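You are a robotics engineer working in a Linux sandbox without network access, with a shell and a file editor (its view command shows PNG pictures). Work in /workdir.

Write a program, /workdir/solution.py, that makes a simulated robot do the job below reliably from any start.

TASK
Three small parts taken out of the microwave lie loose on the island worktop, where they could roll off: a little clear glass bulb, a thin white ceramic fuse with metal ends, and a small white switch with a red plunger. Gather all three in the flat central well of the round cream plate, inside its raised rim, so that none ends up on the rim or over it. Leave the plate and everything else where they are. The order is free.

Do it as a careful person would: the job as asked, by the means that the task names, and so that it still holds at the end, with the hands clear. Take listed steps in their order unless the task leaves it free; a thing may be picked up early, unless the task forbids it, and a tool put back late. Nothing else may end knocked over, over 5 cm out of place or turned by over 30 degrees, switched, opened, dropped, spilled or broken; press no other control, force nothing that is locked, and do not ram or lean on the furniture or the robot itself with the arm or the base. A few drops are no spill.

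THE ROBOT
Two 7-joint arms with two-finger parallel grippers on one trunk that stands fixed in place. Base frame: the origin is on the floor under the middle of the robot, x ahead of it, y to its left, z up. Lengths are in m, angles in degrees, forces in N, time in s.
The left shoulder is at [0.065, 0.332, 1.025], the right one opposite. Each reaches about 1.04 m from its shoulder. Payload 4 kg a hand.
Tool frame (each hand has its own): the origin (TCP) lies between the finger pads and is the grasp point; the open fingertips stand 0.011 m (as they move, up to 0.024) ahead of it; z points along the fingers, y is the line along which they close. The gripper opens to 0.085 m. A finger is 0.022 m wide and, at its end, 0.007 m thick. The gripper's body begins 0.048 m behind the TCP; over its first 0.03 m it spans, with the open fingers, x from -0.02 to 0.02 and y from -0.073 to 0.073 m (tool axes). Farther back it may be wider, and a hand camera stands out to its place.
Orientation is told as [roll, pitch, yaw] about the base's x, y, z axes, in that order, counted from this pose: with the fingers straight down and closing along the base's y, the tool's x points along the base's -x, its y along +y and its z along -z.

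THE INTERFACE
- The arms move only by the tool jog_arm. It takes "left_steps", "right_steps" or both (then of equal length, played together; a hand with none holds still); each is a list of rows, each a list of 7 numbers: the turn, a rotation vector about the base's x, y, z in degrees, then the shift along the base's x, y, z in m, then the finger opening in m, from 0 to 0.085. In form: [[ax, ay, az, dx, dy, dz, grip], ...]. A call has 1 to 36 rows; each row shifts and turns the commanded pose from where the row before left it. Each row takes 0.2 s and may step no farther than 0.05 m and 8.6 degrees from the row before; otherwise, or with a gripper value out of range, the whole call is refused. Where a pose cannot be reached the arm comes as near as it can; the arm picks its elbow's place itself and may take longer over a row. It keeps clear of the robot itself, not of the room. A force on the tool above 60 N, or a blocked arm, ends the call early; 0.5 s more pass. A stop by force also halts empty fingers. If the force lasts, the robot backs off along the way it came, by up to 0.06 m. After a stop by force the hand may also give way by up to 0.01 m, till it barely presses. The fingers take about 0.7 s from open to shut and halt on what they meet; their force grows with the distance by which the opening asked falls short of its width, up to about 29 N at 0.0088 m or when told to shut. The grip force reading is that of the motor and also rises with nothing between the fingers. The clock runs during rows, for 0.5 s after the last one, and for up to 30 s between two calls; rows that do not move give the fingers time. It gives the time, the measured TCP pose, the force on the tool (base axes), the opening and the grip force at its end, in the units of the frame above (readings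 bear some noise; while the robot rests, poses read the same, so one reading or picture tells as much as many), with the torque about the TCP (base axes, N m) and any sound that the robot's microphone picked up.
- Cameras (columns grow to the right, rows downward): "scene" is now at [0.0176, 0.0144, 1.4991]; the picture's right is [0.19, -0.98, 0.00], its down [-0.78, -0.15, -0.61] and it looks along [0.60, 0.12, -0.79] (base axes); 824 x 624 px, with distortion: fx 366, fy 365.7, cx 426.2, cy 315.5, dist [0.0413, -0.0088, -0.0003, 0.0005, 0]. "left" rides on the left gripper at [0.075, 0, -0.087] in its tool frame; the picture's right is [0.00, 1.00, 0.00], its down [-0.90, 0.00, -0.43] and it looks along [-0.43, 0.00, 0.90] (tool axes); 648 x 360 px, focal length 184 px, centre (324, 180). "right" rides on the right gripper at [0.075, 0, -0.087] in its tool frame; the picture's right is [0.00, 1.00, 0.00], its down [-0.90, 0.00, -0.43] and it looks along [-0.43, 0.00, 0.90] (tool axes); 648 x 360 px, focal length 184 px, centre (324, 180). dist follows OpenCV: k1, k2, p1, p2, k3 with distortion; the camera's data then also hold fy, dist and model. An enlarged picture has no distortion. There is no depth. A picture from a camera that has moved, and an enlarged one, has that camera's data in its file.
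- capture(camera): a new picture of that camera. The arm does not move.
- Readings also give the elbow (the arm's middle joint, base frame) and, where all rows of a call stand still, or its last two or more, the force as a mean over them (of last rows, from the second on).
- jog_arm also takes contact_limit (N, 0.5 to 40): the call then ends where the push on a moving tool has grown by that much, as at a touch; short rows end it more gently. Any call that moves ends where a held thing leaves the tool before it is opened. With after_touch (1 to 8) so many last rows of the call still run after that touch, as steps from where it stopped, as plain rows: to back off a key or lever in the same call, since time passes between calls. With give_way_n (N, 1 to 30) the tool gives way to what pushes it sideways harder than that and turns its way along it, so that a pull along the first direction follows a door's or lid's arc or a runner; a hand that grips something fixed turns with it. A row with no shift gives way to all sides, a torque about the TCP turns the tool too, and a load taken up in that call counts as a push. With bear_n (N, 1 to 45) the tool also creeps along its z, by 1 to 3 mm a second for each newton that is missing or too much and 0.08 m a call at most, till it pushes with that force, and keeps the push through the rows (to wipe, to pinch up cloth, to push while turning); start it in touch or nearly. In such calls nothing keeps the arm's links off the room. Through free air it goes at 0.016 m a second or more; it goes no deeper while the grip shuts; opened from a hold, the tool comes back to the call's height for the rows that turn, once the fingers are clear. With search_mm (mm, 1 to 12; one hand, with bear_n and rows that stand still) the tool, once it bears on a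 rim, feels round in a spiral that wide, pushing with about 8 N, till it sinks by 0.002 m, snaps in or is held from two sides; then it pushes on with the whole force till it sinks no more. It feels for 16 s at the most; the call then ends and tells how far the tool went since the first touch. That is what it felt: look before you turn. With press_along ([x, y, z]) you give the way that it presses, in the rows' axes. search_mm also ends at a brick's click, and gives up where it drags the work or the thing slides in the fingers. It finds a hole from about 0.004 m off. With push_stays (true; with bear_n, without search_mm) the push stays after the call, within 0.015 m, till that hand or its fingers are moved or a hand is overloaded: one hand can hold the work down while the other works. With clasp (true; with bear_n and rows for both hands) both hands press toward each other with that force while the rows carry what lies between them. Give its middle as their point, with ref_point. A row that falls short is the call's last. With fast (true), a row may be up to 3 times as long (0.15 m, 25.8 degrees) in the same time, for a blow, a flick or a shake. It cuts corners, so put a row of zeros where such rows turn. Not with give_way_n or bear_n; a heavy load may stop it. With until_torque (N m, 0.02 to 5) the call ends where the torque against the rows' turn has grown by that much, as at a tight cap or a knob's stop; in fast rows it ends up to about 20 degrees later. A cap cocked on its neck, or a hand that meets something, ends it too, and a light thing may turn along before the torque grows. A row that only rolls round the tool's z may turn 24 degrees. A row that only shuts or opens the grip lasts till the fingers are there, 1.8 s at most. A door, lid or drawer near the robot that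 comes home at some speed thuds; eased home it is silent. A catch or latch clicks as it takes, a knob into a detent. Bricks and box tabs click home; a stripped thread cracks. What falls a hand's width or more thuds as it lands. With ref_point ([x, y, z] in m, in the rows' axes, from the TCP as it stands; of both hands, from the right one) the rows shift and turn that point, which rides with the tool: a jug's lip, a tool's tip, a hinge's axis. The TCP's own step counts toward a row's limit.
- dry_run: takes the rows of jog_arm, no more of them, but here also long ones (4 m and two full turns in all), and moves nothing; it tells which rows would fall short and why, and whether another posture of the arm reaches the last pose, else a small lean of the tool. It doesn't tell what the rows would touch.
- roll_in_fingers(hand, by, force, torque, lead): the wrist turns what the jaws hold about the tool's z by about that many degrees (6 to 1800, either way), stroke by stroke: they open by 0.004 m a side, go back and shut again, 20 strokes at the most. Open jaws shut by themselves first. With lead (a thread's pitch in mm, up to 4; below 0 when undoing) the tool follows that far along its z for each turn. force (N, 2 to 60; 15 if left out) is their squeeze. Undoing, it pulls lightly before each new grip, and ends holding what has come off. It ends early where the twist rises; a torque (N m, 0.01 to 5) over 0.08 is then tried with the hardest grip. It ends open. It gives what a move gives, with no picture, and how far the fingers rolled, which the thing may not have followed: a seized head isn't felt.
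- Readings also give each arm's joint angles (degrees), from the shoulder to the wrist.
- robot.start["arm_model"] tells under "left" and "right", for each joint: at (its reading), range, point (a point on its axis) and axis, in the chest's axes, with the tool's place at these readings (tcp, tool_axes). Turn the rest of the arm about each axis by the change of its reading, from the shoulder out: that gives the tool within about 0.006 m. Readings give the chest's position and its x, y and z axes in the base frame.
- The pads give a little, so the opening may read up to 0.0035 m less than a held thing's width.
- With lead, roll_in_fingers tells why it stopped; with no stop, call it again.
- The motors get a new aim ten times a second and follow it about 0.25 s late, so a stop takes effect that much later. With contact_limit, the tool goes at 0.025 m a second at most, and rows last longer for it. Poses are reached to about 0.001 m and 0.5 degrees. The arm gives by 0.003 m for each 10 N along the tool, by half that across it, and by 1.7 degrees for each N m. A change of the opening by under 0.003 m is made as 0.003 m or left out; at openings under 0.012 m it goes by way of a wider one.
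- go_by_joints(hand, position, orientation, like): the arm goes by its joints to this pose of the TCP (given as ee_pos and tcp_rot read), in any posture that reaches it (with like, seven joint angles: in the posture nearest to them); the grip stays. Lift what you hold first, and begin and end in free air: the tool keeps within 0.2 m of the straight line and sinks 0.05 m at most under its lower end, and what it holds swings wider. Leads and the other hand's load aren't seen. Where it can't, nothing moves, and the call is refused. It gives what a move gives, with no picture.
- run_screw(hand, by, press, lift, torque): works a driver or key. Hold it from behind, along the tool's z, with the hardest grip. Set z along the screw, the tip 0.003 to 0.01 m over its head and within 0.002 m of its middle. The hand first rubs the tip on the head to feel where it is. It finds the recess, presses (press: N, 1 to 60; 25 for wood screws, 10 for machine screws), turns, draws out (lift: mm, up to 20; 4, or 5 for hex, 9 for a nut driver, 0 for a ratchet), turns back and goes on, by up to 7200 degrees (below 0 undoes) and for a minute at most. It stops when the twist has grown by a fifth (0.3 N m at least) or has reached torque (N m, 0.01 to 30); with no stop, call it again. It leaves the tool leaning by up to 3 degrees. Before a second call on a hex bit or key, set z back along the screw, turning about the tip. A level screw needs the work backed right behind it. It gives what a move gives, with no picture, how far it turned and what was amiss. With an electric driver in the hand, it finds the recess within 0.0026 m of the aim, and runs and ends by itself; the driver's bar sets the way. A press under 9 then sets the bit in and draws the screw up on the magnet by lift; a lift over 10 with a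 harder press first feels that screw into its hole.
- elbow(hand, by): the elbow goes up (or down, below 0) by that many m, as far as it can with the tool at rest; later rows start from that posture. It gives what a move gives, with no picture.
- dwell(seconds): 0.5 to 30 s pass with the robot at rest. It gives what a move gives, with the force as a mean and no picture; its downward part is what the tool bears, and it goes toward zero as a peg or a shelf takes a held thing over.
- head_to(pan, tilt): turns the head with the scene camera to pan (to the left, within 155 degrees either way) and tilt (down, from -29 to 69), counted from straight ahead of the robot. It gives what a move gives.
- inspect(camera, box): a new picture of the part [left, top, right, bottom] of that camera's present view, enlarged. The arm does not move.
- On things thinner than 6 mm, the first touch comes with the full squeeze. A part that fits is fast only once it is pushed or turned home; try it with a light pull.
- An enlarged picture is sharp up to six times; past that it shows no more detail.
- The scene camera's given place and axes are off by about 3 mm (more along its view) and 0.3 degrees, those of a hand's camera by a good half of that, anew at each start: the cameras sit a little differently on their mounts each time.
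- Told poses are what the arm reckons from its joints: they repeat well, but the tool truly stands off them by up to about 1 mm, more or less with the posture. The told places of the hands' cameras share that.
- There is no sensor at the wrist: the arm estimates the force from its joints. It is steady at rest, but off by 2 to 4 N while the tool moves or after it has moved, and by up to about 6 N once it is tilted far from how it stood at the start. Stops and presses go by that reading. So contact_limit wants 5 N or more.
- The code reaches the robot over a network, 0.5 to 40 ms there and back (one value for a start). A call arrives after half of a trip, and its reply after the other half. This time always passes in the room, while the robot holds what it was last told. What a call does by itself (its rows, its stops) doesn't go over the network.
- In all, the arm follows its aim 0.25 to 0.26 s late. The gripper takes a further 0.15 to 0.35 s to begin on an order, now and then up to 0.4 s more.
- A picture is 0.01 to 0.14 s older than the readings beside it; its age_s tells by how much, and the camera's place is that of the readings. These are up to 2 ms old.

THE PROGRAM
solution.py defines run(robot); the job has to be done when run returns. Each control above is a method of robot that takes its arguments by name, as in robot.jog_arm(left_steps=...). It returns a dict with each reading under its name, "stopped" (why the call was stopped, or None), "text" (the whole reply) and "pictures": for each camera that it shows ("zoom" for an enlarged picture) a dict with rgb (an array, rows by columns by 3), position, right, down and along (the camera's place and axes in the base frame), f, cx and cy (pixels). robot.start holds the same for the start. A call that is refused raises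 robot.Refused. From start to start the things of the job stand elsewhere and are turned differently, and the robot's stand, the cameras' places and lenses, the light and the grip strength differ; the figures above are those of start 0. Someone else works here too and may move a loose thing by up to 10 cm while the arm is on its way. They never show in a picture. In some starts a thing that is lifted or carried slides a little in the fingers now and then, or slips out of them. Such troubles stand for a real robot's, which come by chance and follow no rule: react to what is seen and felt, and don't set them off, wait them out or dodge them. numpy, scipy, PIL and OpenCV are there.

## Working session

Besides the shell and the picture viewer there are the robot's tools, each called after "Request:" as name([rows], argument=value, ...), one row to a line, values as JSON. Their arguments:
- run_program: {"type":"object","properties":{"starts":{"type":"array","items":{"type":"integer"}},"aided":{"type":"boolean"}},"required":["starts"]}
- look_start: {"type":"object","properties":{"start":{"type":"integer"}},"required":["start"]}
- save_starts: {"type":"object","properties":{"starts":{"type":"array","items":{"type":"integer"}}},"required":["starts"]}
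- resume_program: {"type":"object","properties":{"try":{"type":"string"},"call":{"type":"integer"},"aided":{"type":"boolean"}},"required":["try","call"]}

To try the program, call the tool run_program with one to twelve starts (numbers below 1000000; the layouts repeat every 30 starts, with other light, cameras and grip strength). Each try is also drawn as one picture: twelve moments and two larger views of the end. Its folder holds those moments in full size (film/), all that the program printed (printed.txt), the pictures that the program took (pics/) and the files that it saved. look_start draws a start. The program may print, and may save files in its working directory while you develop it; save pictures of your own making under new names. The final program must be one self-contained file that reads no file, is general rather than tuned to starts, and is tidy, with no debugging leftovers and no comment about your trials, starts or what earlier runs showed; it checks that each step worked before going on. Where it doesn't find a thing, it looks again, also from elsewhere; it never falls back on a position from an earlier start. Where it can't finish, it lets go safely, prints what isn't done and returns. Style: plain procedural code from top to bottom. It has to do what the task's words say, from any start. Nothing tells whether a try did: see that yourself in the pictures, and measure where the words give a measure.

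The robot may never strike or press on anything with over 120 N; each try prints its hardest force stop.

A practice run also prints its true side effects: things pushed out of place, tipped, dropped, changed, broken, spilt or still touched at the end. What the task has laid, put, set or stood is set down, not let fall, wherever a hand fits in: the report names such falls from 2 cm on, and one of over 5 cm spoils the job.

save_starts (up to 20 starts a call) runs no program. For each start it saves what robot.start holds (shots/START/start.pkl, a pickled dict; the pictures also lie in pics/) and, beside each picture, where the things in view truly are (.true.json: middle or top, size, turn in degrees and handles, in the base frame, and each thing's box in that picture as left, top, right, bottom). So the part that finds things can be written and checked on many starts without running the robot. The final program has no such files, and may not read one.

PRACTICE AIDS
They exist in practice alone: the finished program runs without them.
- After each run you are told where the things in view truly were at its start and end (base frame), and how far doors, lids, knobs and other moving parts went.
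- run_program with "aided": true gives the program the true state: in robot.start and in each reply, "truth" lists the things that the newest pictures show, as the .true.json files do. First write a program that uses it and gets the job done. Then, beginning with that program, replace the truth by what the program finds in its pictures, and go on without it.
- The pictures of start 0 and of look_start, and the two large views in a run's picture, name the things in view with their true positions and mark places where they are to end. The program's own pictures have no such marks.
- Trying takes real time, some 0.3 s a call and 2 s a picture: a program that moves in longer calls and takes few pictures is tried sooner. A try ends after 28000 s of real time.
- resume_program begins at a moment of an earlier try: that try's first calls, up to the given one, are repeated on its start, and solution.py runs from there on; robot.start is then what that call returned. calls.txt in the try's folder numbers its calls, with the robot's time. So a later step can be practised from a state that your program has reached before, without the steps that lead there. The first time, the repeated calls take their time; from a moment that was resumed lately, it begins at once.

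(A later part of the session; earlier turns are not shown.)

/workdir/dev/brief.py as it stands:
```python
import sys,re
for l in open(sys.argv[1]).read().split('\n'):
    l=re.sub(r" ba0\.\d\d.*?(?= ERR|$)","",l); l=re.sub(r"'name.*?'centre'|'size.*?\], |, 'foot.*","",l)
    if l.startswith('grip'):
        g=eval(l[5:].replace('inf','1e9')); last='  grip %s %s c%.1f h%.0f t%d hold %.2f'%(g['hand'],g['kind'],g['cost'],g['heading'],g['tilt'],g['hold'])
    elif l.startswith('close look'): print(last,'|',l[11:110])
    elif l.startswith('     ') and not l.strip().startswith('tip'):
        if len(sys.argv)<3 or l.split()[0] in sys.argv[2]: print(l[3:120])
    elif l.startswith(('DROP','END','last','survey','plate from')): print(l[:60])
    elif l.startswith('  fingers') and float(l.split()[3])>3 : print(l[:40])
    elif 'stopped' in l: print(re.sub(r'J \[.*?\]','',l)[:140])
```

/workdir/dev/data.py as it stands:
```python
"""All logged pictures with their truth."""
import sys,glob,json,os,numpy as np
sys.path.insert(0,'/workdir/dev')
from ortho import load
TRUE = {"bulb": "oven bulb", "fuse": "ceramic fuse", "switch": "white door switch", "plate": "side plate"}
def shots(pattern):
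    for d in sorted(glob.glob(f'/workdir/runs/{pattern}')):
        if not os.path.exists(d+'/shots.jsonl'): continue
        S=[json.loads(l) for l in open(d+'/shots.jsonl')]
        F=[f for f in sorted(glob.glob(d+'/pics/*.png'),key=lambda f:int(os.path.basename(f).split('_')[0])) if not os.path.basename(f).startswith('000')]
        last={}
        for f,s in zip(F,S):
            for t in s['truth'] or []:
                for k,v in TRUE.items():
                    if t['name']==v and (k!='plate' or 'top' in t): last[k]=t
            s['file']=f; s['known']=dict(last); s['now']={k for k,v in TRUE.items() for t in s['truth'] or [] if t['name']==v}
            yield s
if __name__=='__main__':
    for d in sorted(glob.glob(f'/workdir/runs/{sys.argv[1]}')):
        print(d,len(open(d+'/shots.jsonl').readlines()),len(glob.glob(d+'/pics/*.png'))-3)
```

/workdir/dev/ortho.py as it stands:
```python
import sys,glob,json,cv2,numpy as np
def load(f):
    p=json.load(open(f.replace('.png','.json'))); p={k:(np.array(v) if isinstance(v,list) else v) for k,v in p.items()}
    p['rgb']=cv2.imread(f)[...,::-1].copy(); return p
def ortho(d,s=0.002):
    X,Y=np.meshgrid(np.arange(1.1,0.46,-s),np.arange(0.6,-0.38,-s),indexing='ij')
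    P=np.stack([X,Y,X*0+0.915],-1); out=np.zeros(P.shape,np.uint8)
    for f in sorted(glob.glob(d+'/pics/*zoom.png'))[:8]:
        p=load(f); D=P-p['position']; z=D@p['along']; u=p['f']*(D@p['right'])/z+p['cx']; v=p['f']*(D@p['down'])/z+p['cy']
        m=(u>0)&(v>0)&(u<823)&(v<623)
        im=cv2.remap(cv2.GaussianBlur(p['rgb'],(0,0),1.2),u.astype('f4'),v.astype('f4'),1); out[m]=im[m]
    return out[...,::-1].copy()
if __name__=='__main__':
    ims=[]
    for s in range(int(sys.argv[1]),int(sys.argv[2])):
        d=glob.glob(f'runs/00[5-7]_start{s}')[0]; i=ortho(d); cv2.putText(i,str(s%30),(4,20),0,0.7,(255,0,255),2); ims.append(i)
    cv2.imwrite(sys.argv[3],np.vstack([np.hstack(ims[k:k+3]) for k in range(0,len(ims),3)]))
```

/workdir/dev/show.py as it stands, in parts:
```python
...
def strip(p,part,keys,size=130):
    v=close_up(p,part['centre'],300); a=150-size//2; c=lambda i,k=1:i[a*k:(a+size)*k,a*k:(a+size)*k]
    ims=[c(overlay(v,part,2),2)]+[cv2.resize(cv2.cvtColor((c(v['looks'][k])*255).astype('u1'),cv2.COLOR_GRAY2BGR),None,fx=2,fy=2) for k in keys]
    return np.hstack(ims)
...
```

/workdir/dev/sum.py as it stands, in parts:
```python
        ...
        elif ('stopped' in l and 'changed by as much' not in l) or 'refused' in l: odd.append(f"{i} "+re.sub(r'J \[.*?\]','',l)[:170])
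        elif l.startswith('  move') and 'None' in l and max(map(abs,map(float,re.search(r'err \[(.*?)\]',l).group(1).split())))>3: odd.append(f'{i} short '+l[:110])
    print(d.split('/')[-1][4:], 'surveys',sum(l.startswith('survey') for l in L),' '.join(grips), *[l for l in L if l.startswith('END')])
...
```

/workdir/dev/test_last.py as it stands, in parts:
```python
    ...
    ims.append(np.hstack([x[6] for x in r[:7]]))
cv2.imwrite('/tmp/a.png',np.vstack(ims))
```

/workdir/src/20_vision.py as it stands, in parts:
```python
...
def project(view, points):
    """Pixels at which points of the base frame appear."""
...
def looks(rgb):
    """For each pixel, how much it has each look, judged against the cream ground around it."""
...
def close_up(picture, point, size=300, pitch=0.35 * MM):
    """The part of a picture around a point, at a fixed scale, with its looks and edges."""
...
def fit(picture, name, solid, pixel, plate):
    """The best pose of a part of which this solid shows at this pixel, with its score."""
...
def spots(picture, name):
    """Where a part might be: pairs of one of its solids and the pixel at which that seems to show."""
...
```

```bash
cd /workdir && python3 dev/brief.py runs/012_start114/log.txt bulb | cut -c1-130 | sed -n '/DROP bulb/,$p'; echo ======; python3 dev/brief.py runs/012_start123/log.txt bulb | cut -c1-130 | sed -n '/DROP bulb/,$p'; echo =====;  python3 dev/brief.py runs/012_start113/log.txt switch,bulb | cut -c1-130 | tail -28
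python3 - <<'EOF'
import glob,json,cv2,numpy as np,sys
sys.path.insert(0,'/workdir/dev')
from data import *
ims=[]
for d in sorted(glob.glob('/workdir/runs/012_*')):
    S=[s for s in shots(d.split('/')[-1]) if s['cam']=='scene' and s['kind']=='zoom'][-8:]
    pl=np.array(S[-1]['known']['plate']['top']); best=None
    for s in S:
        p=load(s['file']); q=project(p,pl); m=min(*q,*(np.array(p['rgb'].shape[1::-1])-q))
        if best is None or m>best[0]: best=(m,p)
    v=close_up(best[1],pl,320,0.0005); im=v['rgb'][...,::-1].copy(); cv2.putText(im,d[-3:],(4,16),0,0.6,(255,0,255),2); ims.append(im)
cv2.imwrite('/tmp/a.png',np.vstack([np.hstack(ims[:4]),np.hstack(ims[4:])]))
EOF
```

```text
DROP bulb 0.03 [ 0.805 -0.07   0.987]
survey scene plate [ 0.812 -0.039] ERR [14.  2.] tilt None 
  bulb [ 0.7855 -0.0672  0.9326] yaw 206 rest 1 score 0.64 ERR [15.5  3.8  0.6] tilt 91
  grip right sides c0.9 h26 t45 hold 0.67 | bulb [ 0.772  -0.0705  0.9326] yaw 214 rest 1 score 0.60 ERR [2.  0.5 0.6] tilt 91
  grip right sides c0.4 h34 t45 hold 0.67 | bulb [ 0.7771 -0.0435  0.9326] yaw 128 rest 1 score 0.64 ERR [ 7.1 27.5  0.6] tilt 91
survey scene plate [ 0.812 -0.039] ERR [14.  2.] tilt None 
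  bulb [ 0.7855 -0.0672  0.9326] yaw 206 rest 1 score 0.65 ERR [15.5  3.8  0.6] tilt 91
  grip right sides c0.9 h26 t45 hold 0.67 | bulb [ 0.7721 -0.0705  0.9326] yaw 214 rest 1 score 0.61 ERR [2.1 0.5 0.6] tilt 91
  grip right sides c0.4 h34 t45 hold 0.67 | bulb [ 0.777  -0.0439  0.9326] yaw 128 rest 1 score 0.63 ERR [ 7.  27.1  0.6] tilt 91
survey scene plate [ 0.812 -0.039] ERR [14.  2.] tilt None 
  bulb [ 0.7849 -0.0672  0.9326] yaw 205 rest 1 score 0.65 ERR [14.9  3.8  0.6] tilt 91
  grip right sides c1.0 h25 t45 hold 0.67 | bulb [ 0.7723 -0.0706  0.9326] yaw 214 rest 1 score 0.61 ERR [2.3 0.4 0.6] tilt 91
  grip right sides c0.4 h34 t45 hold 0.67 | bulb [ 0.7767 -0.0439  0.9326] yaw 128 rest 1 score 0.63 ERR [ 6.7 27.1  0.6] tilt 91
survey scene plate [ 0.812 -0.039] ERR [14.  2.] tilt None 
  bulb [ 0.7853 -0.0681  0.9326] yaw 208 rest 1 score 0.65 ERR [15.3  2.9  0.6] tilt 91
  grip right sides c1.0 h28 t45 hold 0.67 | bulb [ 0.7721 -0.0704  0.9326] yaw 214 rest 1 score 0.63 ERR [2.1 0.6 0.6] tilt 91
  grip right sides c0.6 h34 t45 hold 0.67 | bulb [ 0.7769 -0.0435  0.9326] yaw 128 rest 1 score 0.63 ERR [ 6.9 27.5  0.6] tilt 91
survey scene plate [ 0.812 -0.039] ERR [14.  2.] tilt None 
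  bulb [ 0.7853 -0.0671  0.9326] yaw 205 rest 1 score 0.65 ERR [15.3  3.9  0.6] tilt 91
  grip right sides c0.9 h25 t45 hold 0.67 | bulb [ 0.7721 -0.0705  0.9326] yaw 214 rest 1 score 0.61 ERR [2.1 0.5 0.6] tilt 91
  grip right sides c0.4 h34 t45 hold 0.67 | bulb [ 0.7772 -0.0436  0.9326] yaw 128 rest 1 score 0.63 ERR [ 7.2 27.4  0.6] tilt 91
survey scene plate [ 0.812 -0.039] ERR [14.  2.] tilt None 
  bulb [ 0.7849 -0.0663  0.9326] yaw 203 rest 1 score 0.65 ERR [14.9  4.7  0.6] tilt 91
END t 508.0 failures 0 left ['bulb']
======
DROP bulb 0.11 [ 0.717 -0.056  0.988]
survey scene plate [ 0.611 -0.021] ERR [-7. -4.] tilt None 
  bulb [ 0.7522 -0.0761  0.9266] yaw 36 rest 1 score 0.69 ERR [-5.8 -2.1  0.6] tilt 91
  grip right sides c-1.3 h36 t20 hold 0.79 | bulb [ 0.7575 -0.0742  0.9266] yaw 26 rest 1 score 0.60 ERR [-0.5 -0.2  0.6] tilt 91
  grip right sides c-1.2 h26 t20 hold 0.79 | bulb [ 0.7603 -0.0734  0.9266] yaw 26 rest 1 score 0.61 ba1.00 br0.75 ou0.41 wi0.97 E
  fingers 0.015 0.0216 25.2 [-0.2, 0.6, 
plate from hand plate [ 0.6181 -0.0173] ERR [ 0.1 -0.3] tilt
  move right [ 0.6063 -0.0481  0.9482] -31 20 err [-0.7 -0.6  2.9]  F [-0.3, -0.5, 2.5] w 0.0216 25.1 t 496.2 stopped in row 13 (r
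survey scene plate [ 0.611 -0.021] ERR [-7. -4.] tilt None 
  bulb [ 0.5967 -0.0562  0.9326] yaw 328 rest 1 score 0.69 ERR [-4.3 -5.2  0.6] tilt 91
END t 508.2 failures 1 left []
=====
DROP fuse 0.11 [0.716 0.021 0.976]
survey scene plate [ 0.74 -0.09] ERR [-3.  2.] tilt None 
  switch [ 0.7585 -0.0712  0.939 ] yaw 198 rest 4 score 0.68 ERR [-2.5  1.8  0. ] tilt 90 dyaw 96 
  bulb [ 0.6799 -0.2394  0.941 ] yaw 8 rest 0 score 0.74 ERR [-0.1  1.6  0. ] tilt 0
  grip left sides c3.4 h-47 t65 hold 0.23 | fuse [0.7151 0.0141 0.9181] yaw 133 rest 0 score 0.61 ERR [ 1.1 -0.9  0.1] tilt 54 dya
  grip left sides c3.4 h-47 t65 hold 0.23 | fuse [0.7146 0.0138 0.9181] yaw 133 rest 0 score 0.61 ERR [ 0.6 -1.2  0.1] tilt 54 dya
  move left [0.7052 0.0239 0.9316] -47 65 err [0.4 0.6 3.3]  F [-2.2, 3.6, -2.1] w 0.0205 0.1 t 237.1 stopped in row 9 (left hand)
  fingers 0.0 0.0064 26.7 [-0.6, 1.0, 0.
plate from hand plate [ 0.7452 -0.096 ] ERR [0.2 2. ] tilt N
survey scene plate [ 0.742 -0.096] ERR [-3.  2.] tilt None 
  switch [ 0.7616 -0.0777  0.939 ] yaw 194 rest 4 score 0.68 ERR [-2.4  1.3  0. ] tilt 90 dyaw 96 
  bulb [ 0.6789 -0.2389  0.941 ] yaw 9 rest 0 score 0.75 ERR [-1.1  2.1  0. ] tilt 0
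  grip right sides c-1.7 h15 t20 hold 1.00 | bulb [ 0.6829 -0.241   0.941 ] yaw 10 rest 0 score 0.67 ERR [ 2.9 -0.   0. ] tilt 0
  grip right sides c-1.7 h15 t20 hold 1.00 | bulb [ 0.6824 -0.2416  0.941 ] yaw -7 rest 0 score 0.59 ERR [ 2.4 -0.6  0. ] tilt 0
  fingers 0.015 0.0216 15.9 [-0.5, 2.4, 
DROP bulb 0.065 [ 0.723 -0.165  0.987]
survey scene plate [ 0.742 -0.096] ERR [-3.  2.] tilt None 
  switch [ 0.7616 -0.0777  0.939 ] yaw 194 rest 4 score 0.69 ERR [-2.4  1.3  0. ] tilt 90 dyaw 96 
  bulb [ 0.7494 -0.1278  0.9326] yaw 50 rest 1 score 0.72 ERR [-0.6  2.2  0.6] tilt 91
  grip right sides c-0.1 h50 t25 hold 0.75 | bulb [ 0.7496 -0.131   0.9326] yaw 42 rest 1 score 0.63 ERR [-0.4 -1.   0.6] tilt 91
  grip right sides c-0.2 h42 t25 hold 0.75 | bulb [ 0.7502 -0.1308  0.9326] yaw 42 rest 1 score 0.63 ERR [ 0.2 -0.8  0.6] tilt 91
  fingers 0.015 0.0216 16.7 [0.3, 1.8, -
plate from hand plate [ 0.7508 -0.096 ] ERR [5.8 2. ] tilt N
  move right [ 0.7381 -0.1259  0.9479] -26 25 err [ 0.1 -0.6  4.4]  F [-2.3, 1.4, 2.3] w 0.0216 16.2 t 371.5 stopped in row 12 (ri
survey scene plate [ 0.742 -0.096] ERR [-3.  2.] tilt None 
  switch [ 0.7617 -0.0778  0.939 ] yaw 194 rest 4 score 0.69 ERR [-2.3  1.2  0. ] tilt 90 dyaw 96 
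  bulb [ 0.7395 -0.1245  0.9326] yaw 334 rest 1 score 0.71 ERR [-0.5  1.5  0.6] tilt 91
END t 383.2 failures 0 left []Traceback (most recent call last):
  File "<stdin>", line 9, in <module>
NameError: name 'project' is not defined. Did you mean: 'property'?
```

View /tmp/a.png

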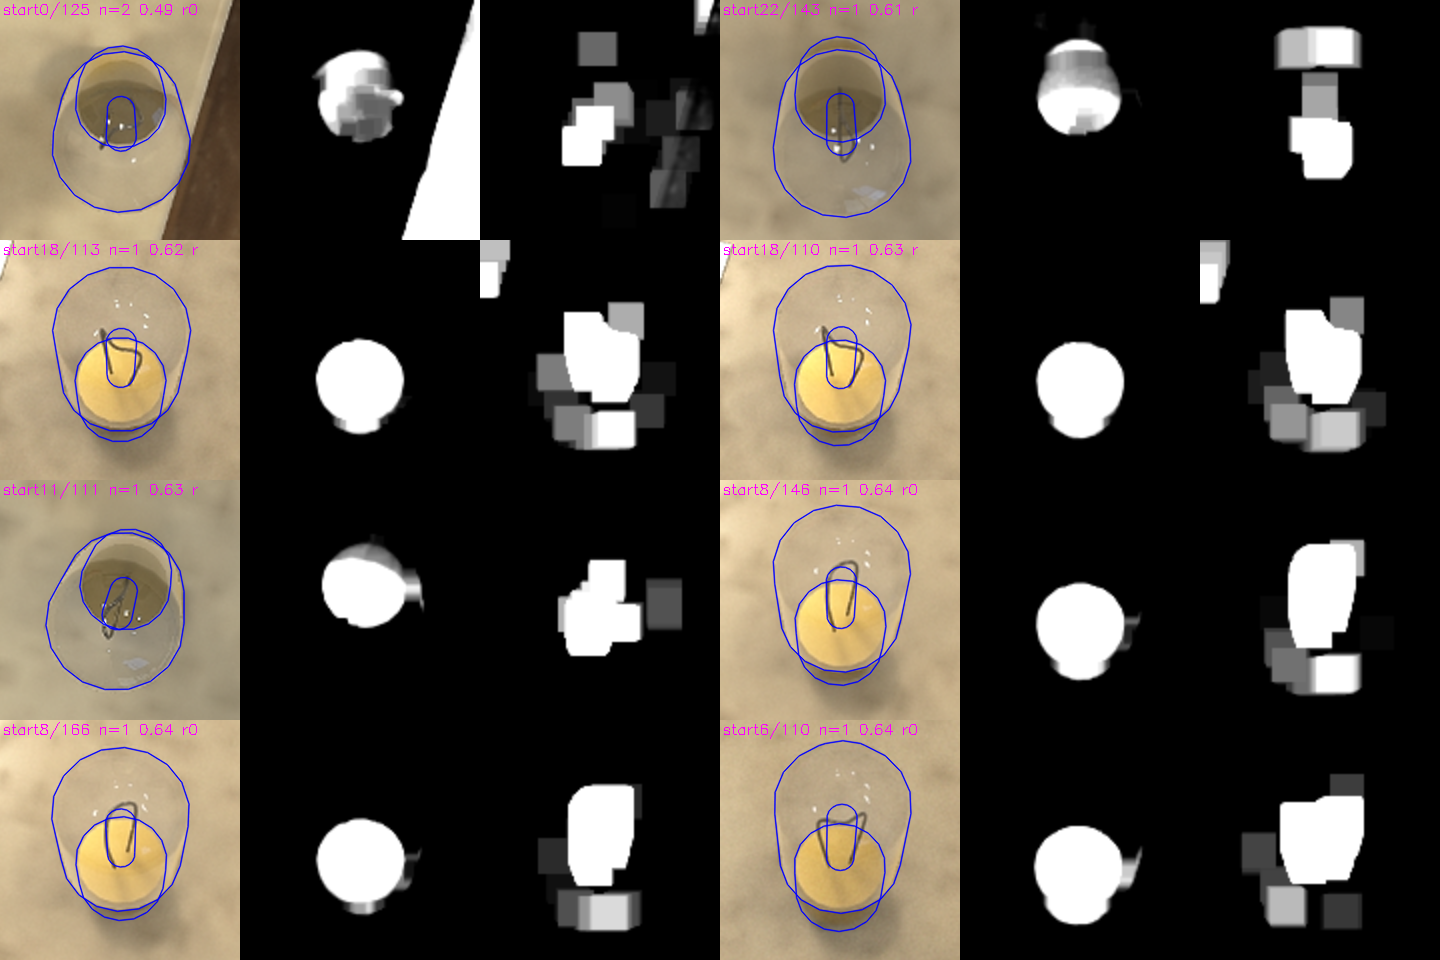

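```bash
cd /workdir && export OMP_NUM_THREADS=1 OPENBLAS_NUM_THREADS=1; cat dev/data.py dev/show.py | head -50; cat > dev/ends.py <<'EOF'
import sys; sys.path.insert(0,'/workdir/dev')
from data import *
from show import *
import glob,re
ims=[]
for d in sorted(glob.glob(f'/workdir/runs/{sys.argv[1]}_*'),key=lambda d:int(d.split('start')[1])):
    files=sorted(glob.glob(d+'/pics/*zoom*.png'))[-8:]
    L=[l for l in open(d+'/log.txt') if l.startswith('survey')][-1]
    pl=np.array([*map(float,re.search(r'\[(.*?)\]',L).group(1).split()),0.925]); best=None
    for f in files:
        p=load(f); q=project(p,pl); m=min(*q,*(np.array(p['rgb'].shape[1::-1])-q))
        if best is None or m>best[0]: best=(m,p)
    v=close_up(best[1],pl,320,0.0005); im=v['rgb'][...,::-1].copy(); cv2.putText(im,d.split('start')[1],(4,16),0,0.6,(255,0,255),2); ims.append(im[30:290])
while len(ims)%4: ims.append(0*ims[0])
cv2.imwrite('/tmp/a.png',np.vstack([np.hstack(ims[i:i+4]) for i in range(0,len(ims),4)]))
EOF
python3 dev/ends.py 012; python3 - <<'EOF'
import sys; sys.path.insert(0,'/workdir/dev')
from data import *
from show import *
S=[s for s in shots('012_start114') if s['cam']=='right' and s['kind']=='zoom' and s['r']['right_opening']>0.06][-2:]
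ims=[]
for s in S:
    p=load(s['file']); t=s['known']['bulb']; pl=np.array(s['known']['plate']['top'][:2]); p['looks']=looks(p['rgb'])
    r=max([fit(p,'bulb',*q,pl) for q in spots(p,'bulb')],key=lambda r:r['score']); print(s['file'],r['match'])
    ims.append(strip(p,r,['brass','wire'],120))
a=cv2.imread('/tmp/a.png'); b=np.hstack(ims); b=cv2.resize(b,None,fx=1280/b.shape[1],fy=1280/b.shape[1]); cv2.imwrite('/tmp/a.png',np.vstack([a,b]))
EOF
```

```text
"""All logged pictures with their truth."""
import sys,glob,json,os,numpy as np
sys.path.insert(0,'/workdir/dev')
from ortho import load
TRUE = {"bulb": "oven bulb", "fuse": "ceramic fuse", "switch": "white door switch", "plate": "side plate"}
def shots(pattern):
    for d in sorted(glob.glob(f'/workdir/runs/{pattern}')):
        if not os.path.exists(d+'/shots.jsonl'): continue
        S=[json.loads(l) for l in open(d+'/shots.jsonl')]
        F=[f for f in sorted(glob.glob(d+'/pics/*.png'),key=lambda f:int(os.path.basename(f).split('_')[0])) if not os.path.basename(f).startswith('000')]
        last={}
        for f,s in zip(F,S):
            for t in s['truth'] or []:
                for k,v in TRUE.items():
                    if t['name']==v and (k!='plate' or 'top' in t): last[k]=t
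            s['file']=f; s['known']=dict(last); s['now']={k for k,v in TRUE.items() for t in s['truth'] or [] if t['name']==v}
            yield s
if __name__=='__main__':
    for d in sorted(glob.glob(f'/workdir/runs/{sys.argv[1]}')):
        print(d,len(open(d+'/shots.jsonl').readlines()),len(glob.glob(d+'/pics/*.png'))-3)
import sys,glob,json,time,numpy as np
sys.path.insert(0,'/workdir/dev')
from ortho import load
exec(open('/workdir/src/10_models.py').read()+open('/workdir/src/20_vision.py').read())
L=json.load(open('/workdir/dev/layouts.json'))
def overlay(view,part,k=2):
    im=cv2.resize(view['rgb'],None,fx=k,fy=k,interpolation=cv2.INTER_CUBIC)[...,::-1].copy()
    for s in SOLIDS[part['name']]:
        h=cv2.convexHull(((project(view,placed(s[1],part))+0.5)*k-0.5).astype('f4'))
        cv2.polylines(im,[np.rint(h*16).astype('i4')],True,(255,0,0),1,cv2.LINE_AA,4)
    return im
def strip(p,part,keys,size=130):
    v=close_up(p,part['centre'],300); a=150-size//2; c=lambda i,k=1:i[a*k:(a+size)*k,a*k:(a+size)*k]
    ims=[c(overlay(v,part,2),2)]+[cv2.resize(cv2.cvtColor((c(v['looks'][k])*255).astype('u1'),cv2.COLOR_GRAY2BGR),None,fx=2,fy=2) for k in keys]
    return np.hstack(ims)
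if __name__=='__main__':
    rows=[]
    for s in (60,72,75,76,80,87,88,84):
        T=L[str(s%30)]; best=None
        for f in sorted(glob.glob(f'/workdir/runs/00[5-7]_start{s}/pics/*zoom.png')):
            p=load(f); u,v=project(p,T['fuse'][0]); m=min(u,v,824-u,626-v)
            if best is None or m>best[0]: best=(m,p)
        p=best[1]; v=close_up(p,np.array(T['fuse'][0]))
        g=max(((rate(v,lay('fuse',0,T['fuse'][0][0]+dx*MM,T['fuse'][0][1]+dy*MM,T['fuse'][1],None)),dx,dy) for dx in range(-13,14) for dy in range(-12,13)))
        r=lay('fuse',0,T['fuse'][0][0]+g[1]*MM,T['fuse'][0][1]+g[2]*MM,T['fuse'][1],None); print(s,g,match(v,r))
        rows.append(strip(p,r,['metal','white']))
    cv2.imwrite('/tmp/a.png',np.vstack([np.hstack(rows[i:i+2]) for i in range(0,len(rows),2)]))
/workdir/runs/012_start114/pics/312_zoom.png {'outline': np.float64(0.3928502964890307), 'bare': np.float64(0.9043774885289809), 'brass': np.float64(0.8101828304679011), 'wire': np.float64(0.9482289346388585)}
/workdir/runs/012_start114/pics/315_zoom.png {'outline': np.float64(0.41488493575867813), 'bare': np.float64(0.9443969345092773), 'brass': np.float64(0.936600918026219), 'wire': np.float64(0.8840374233830224)}
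```

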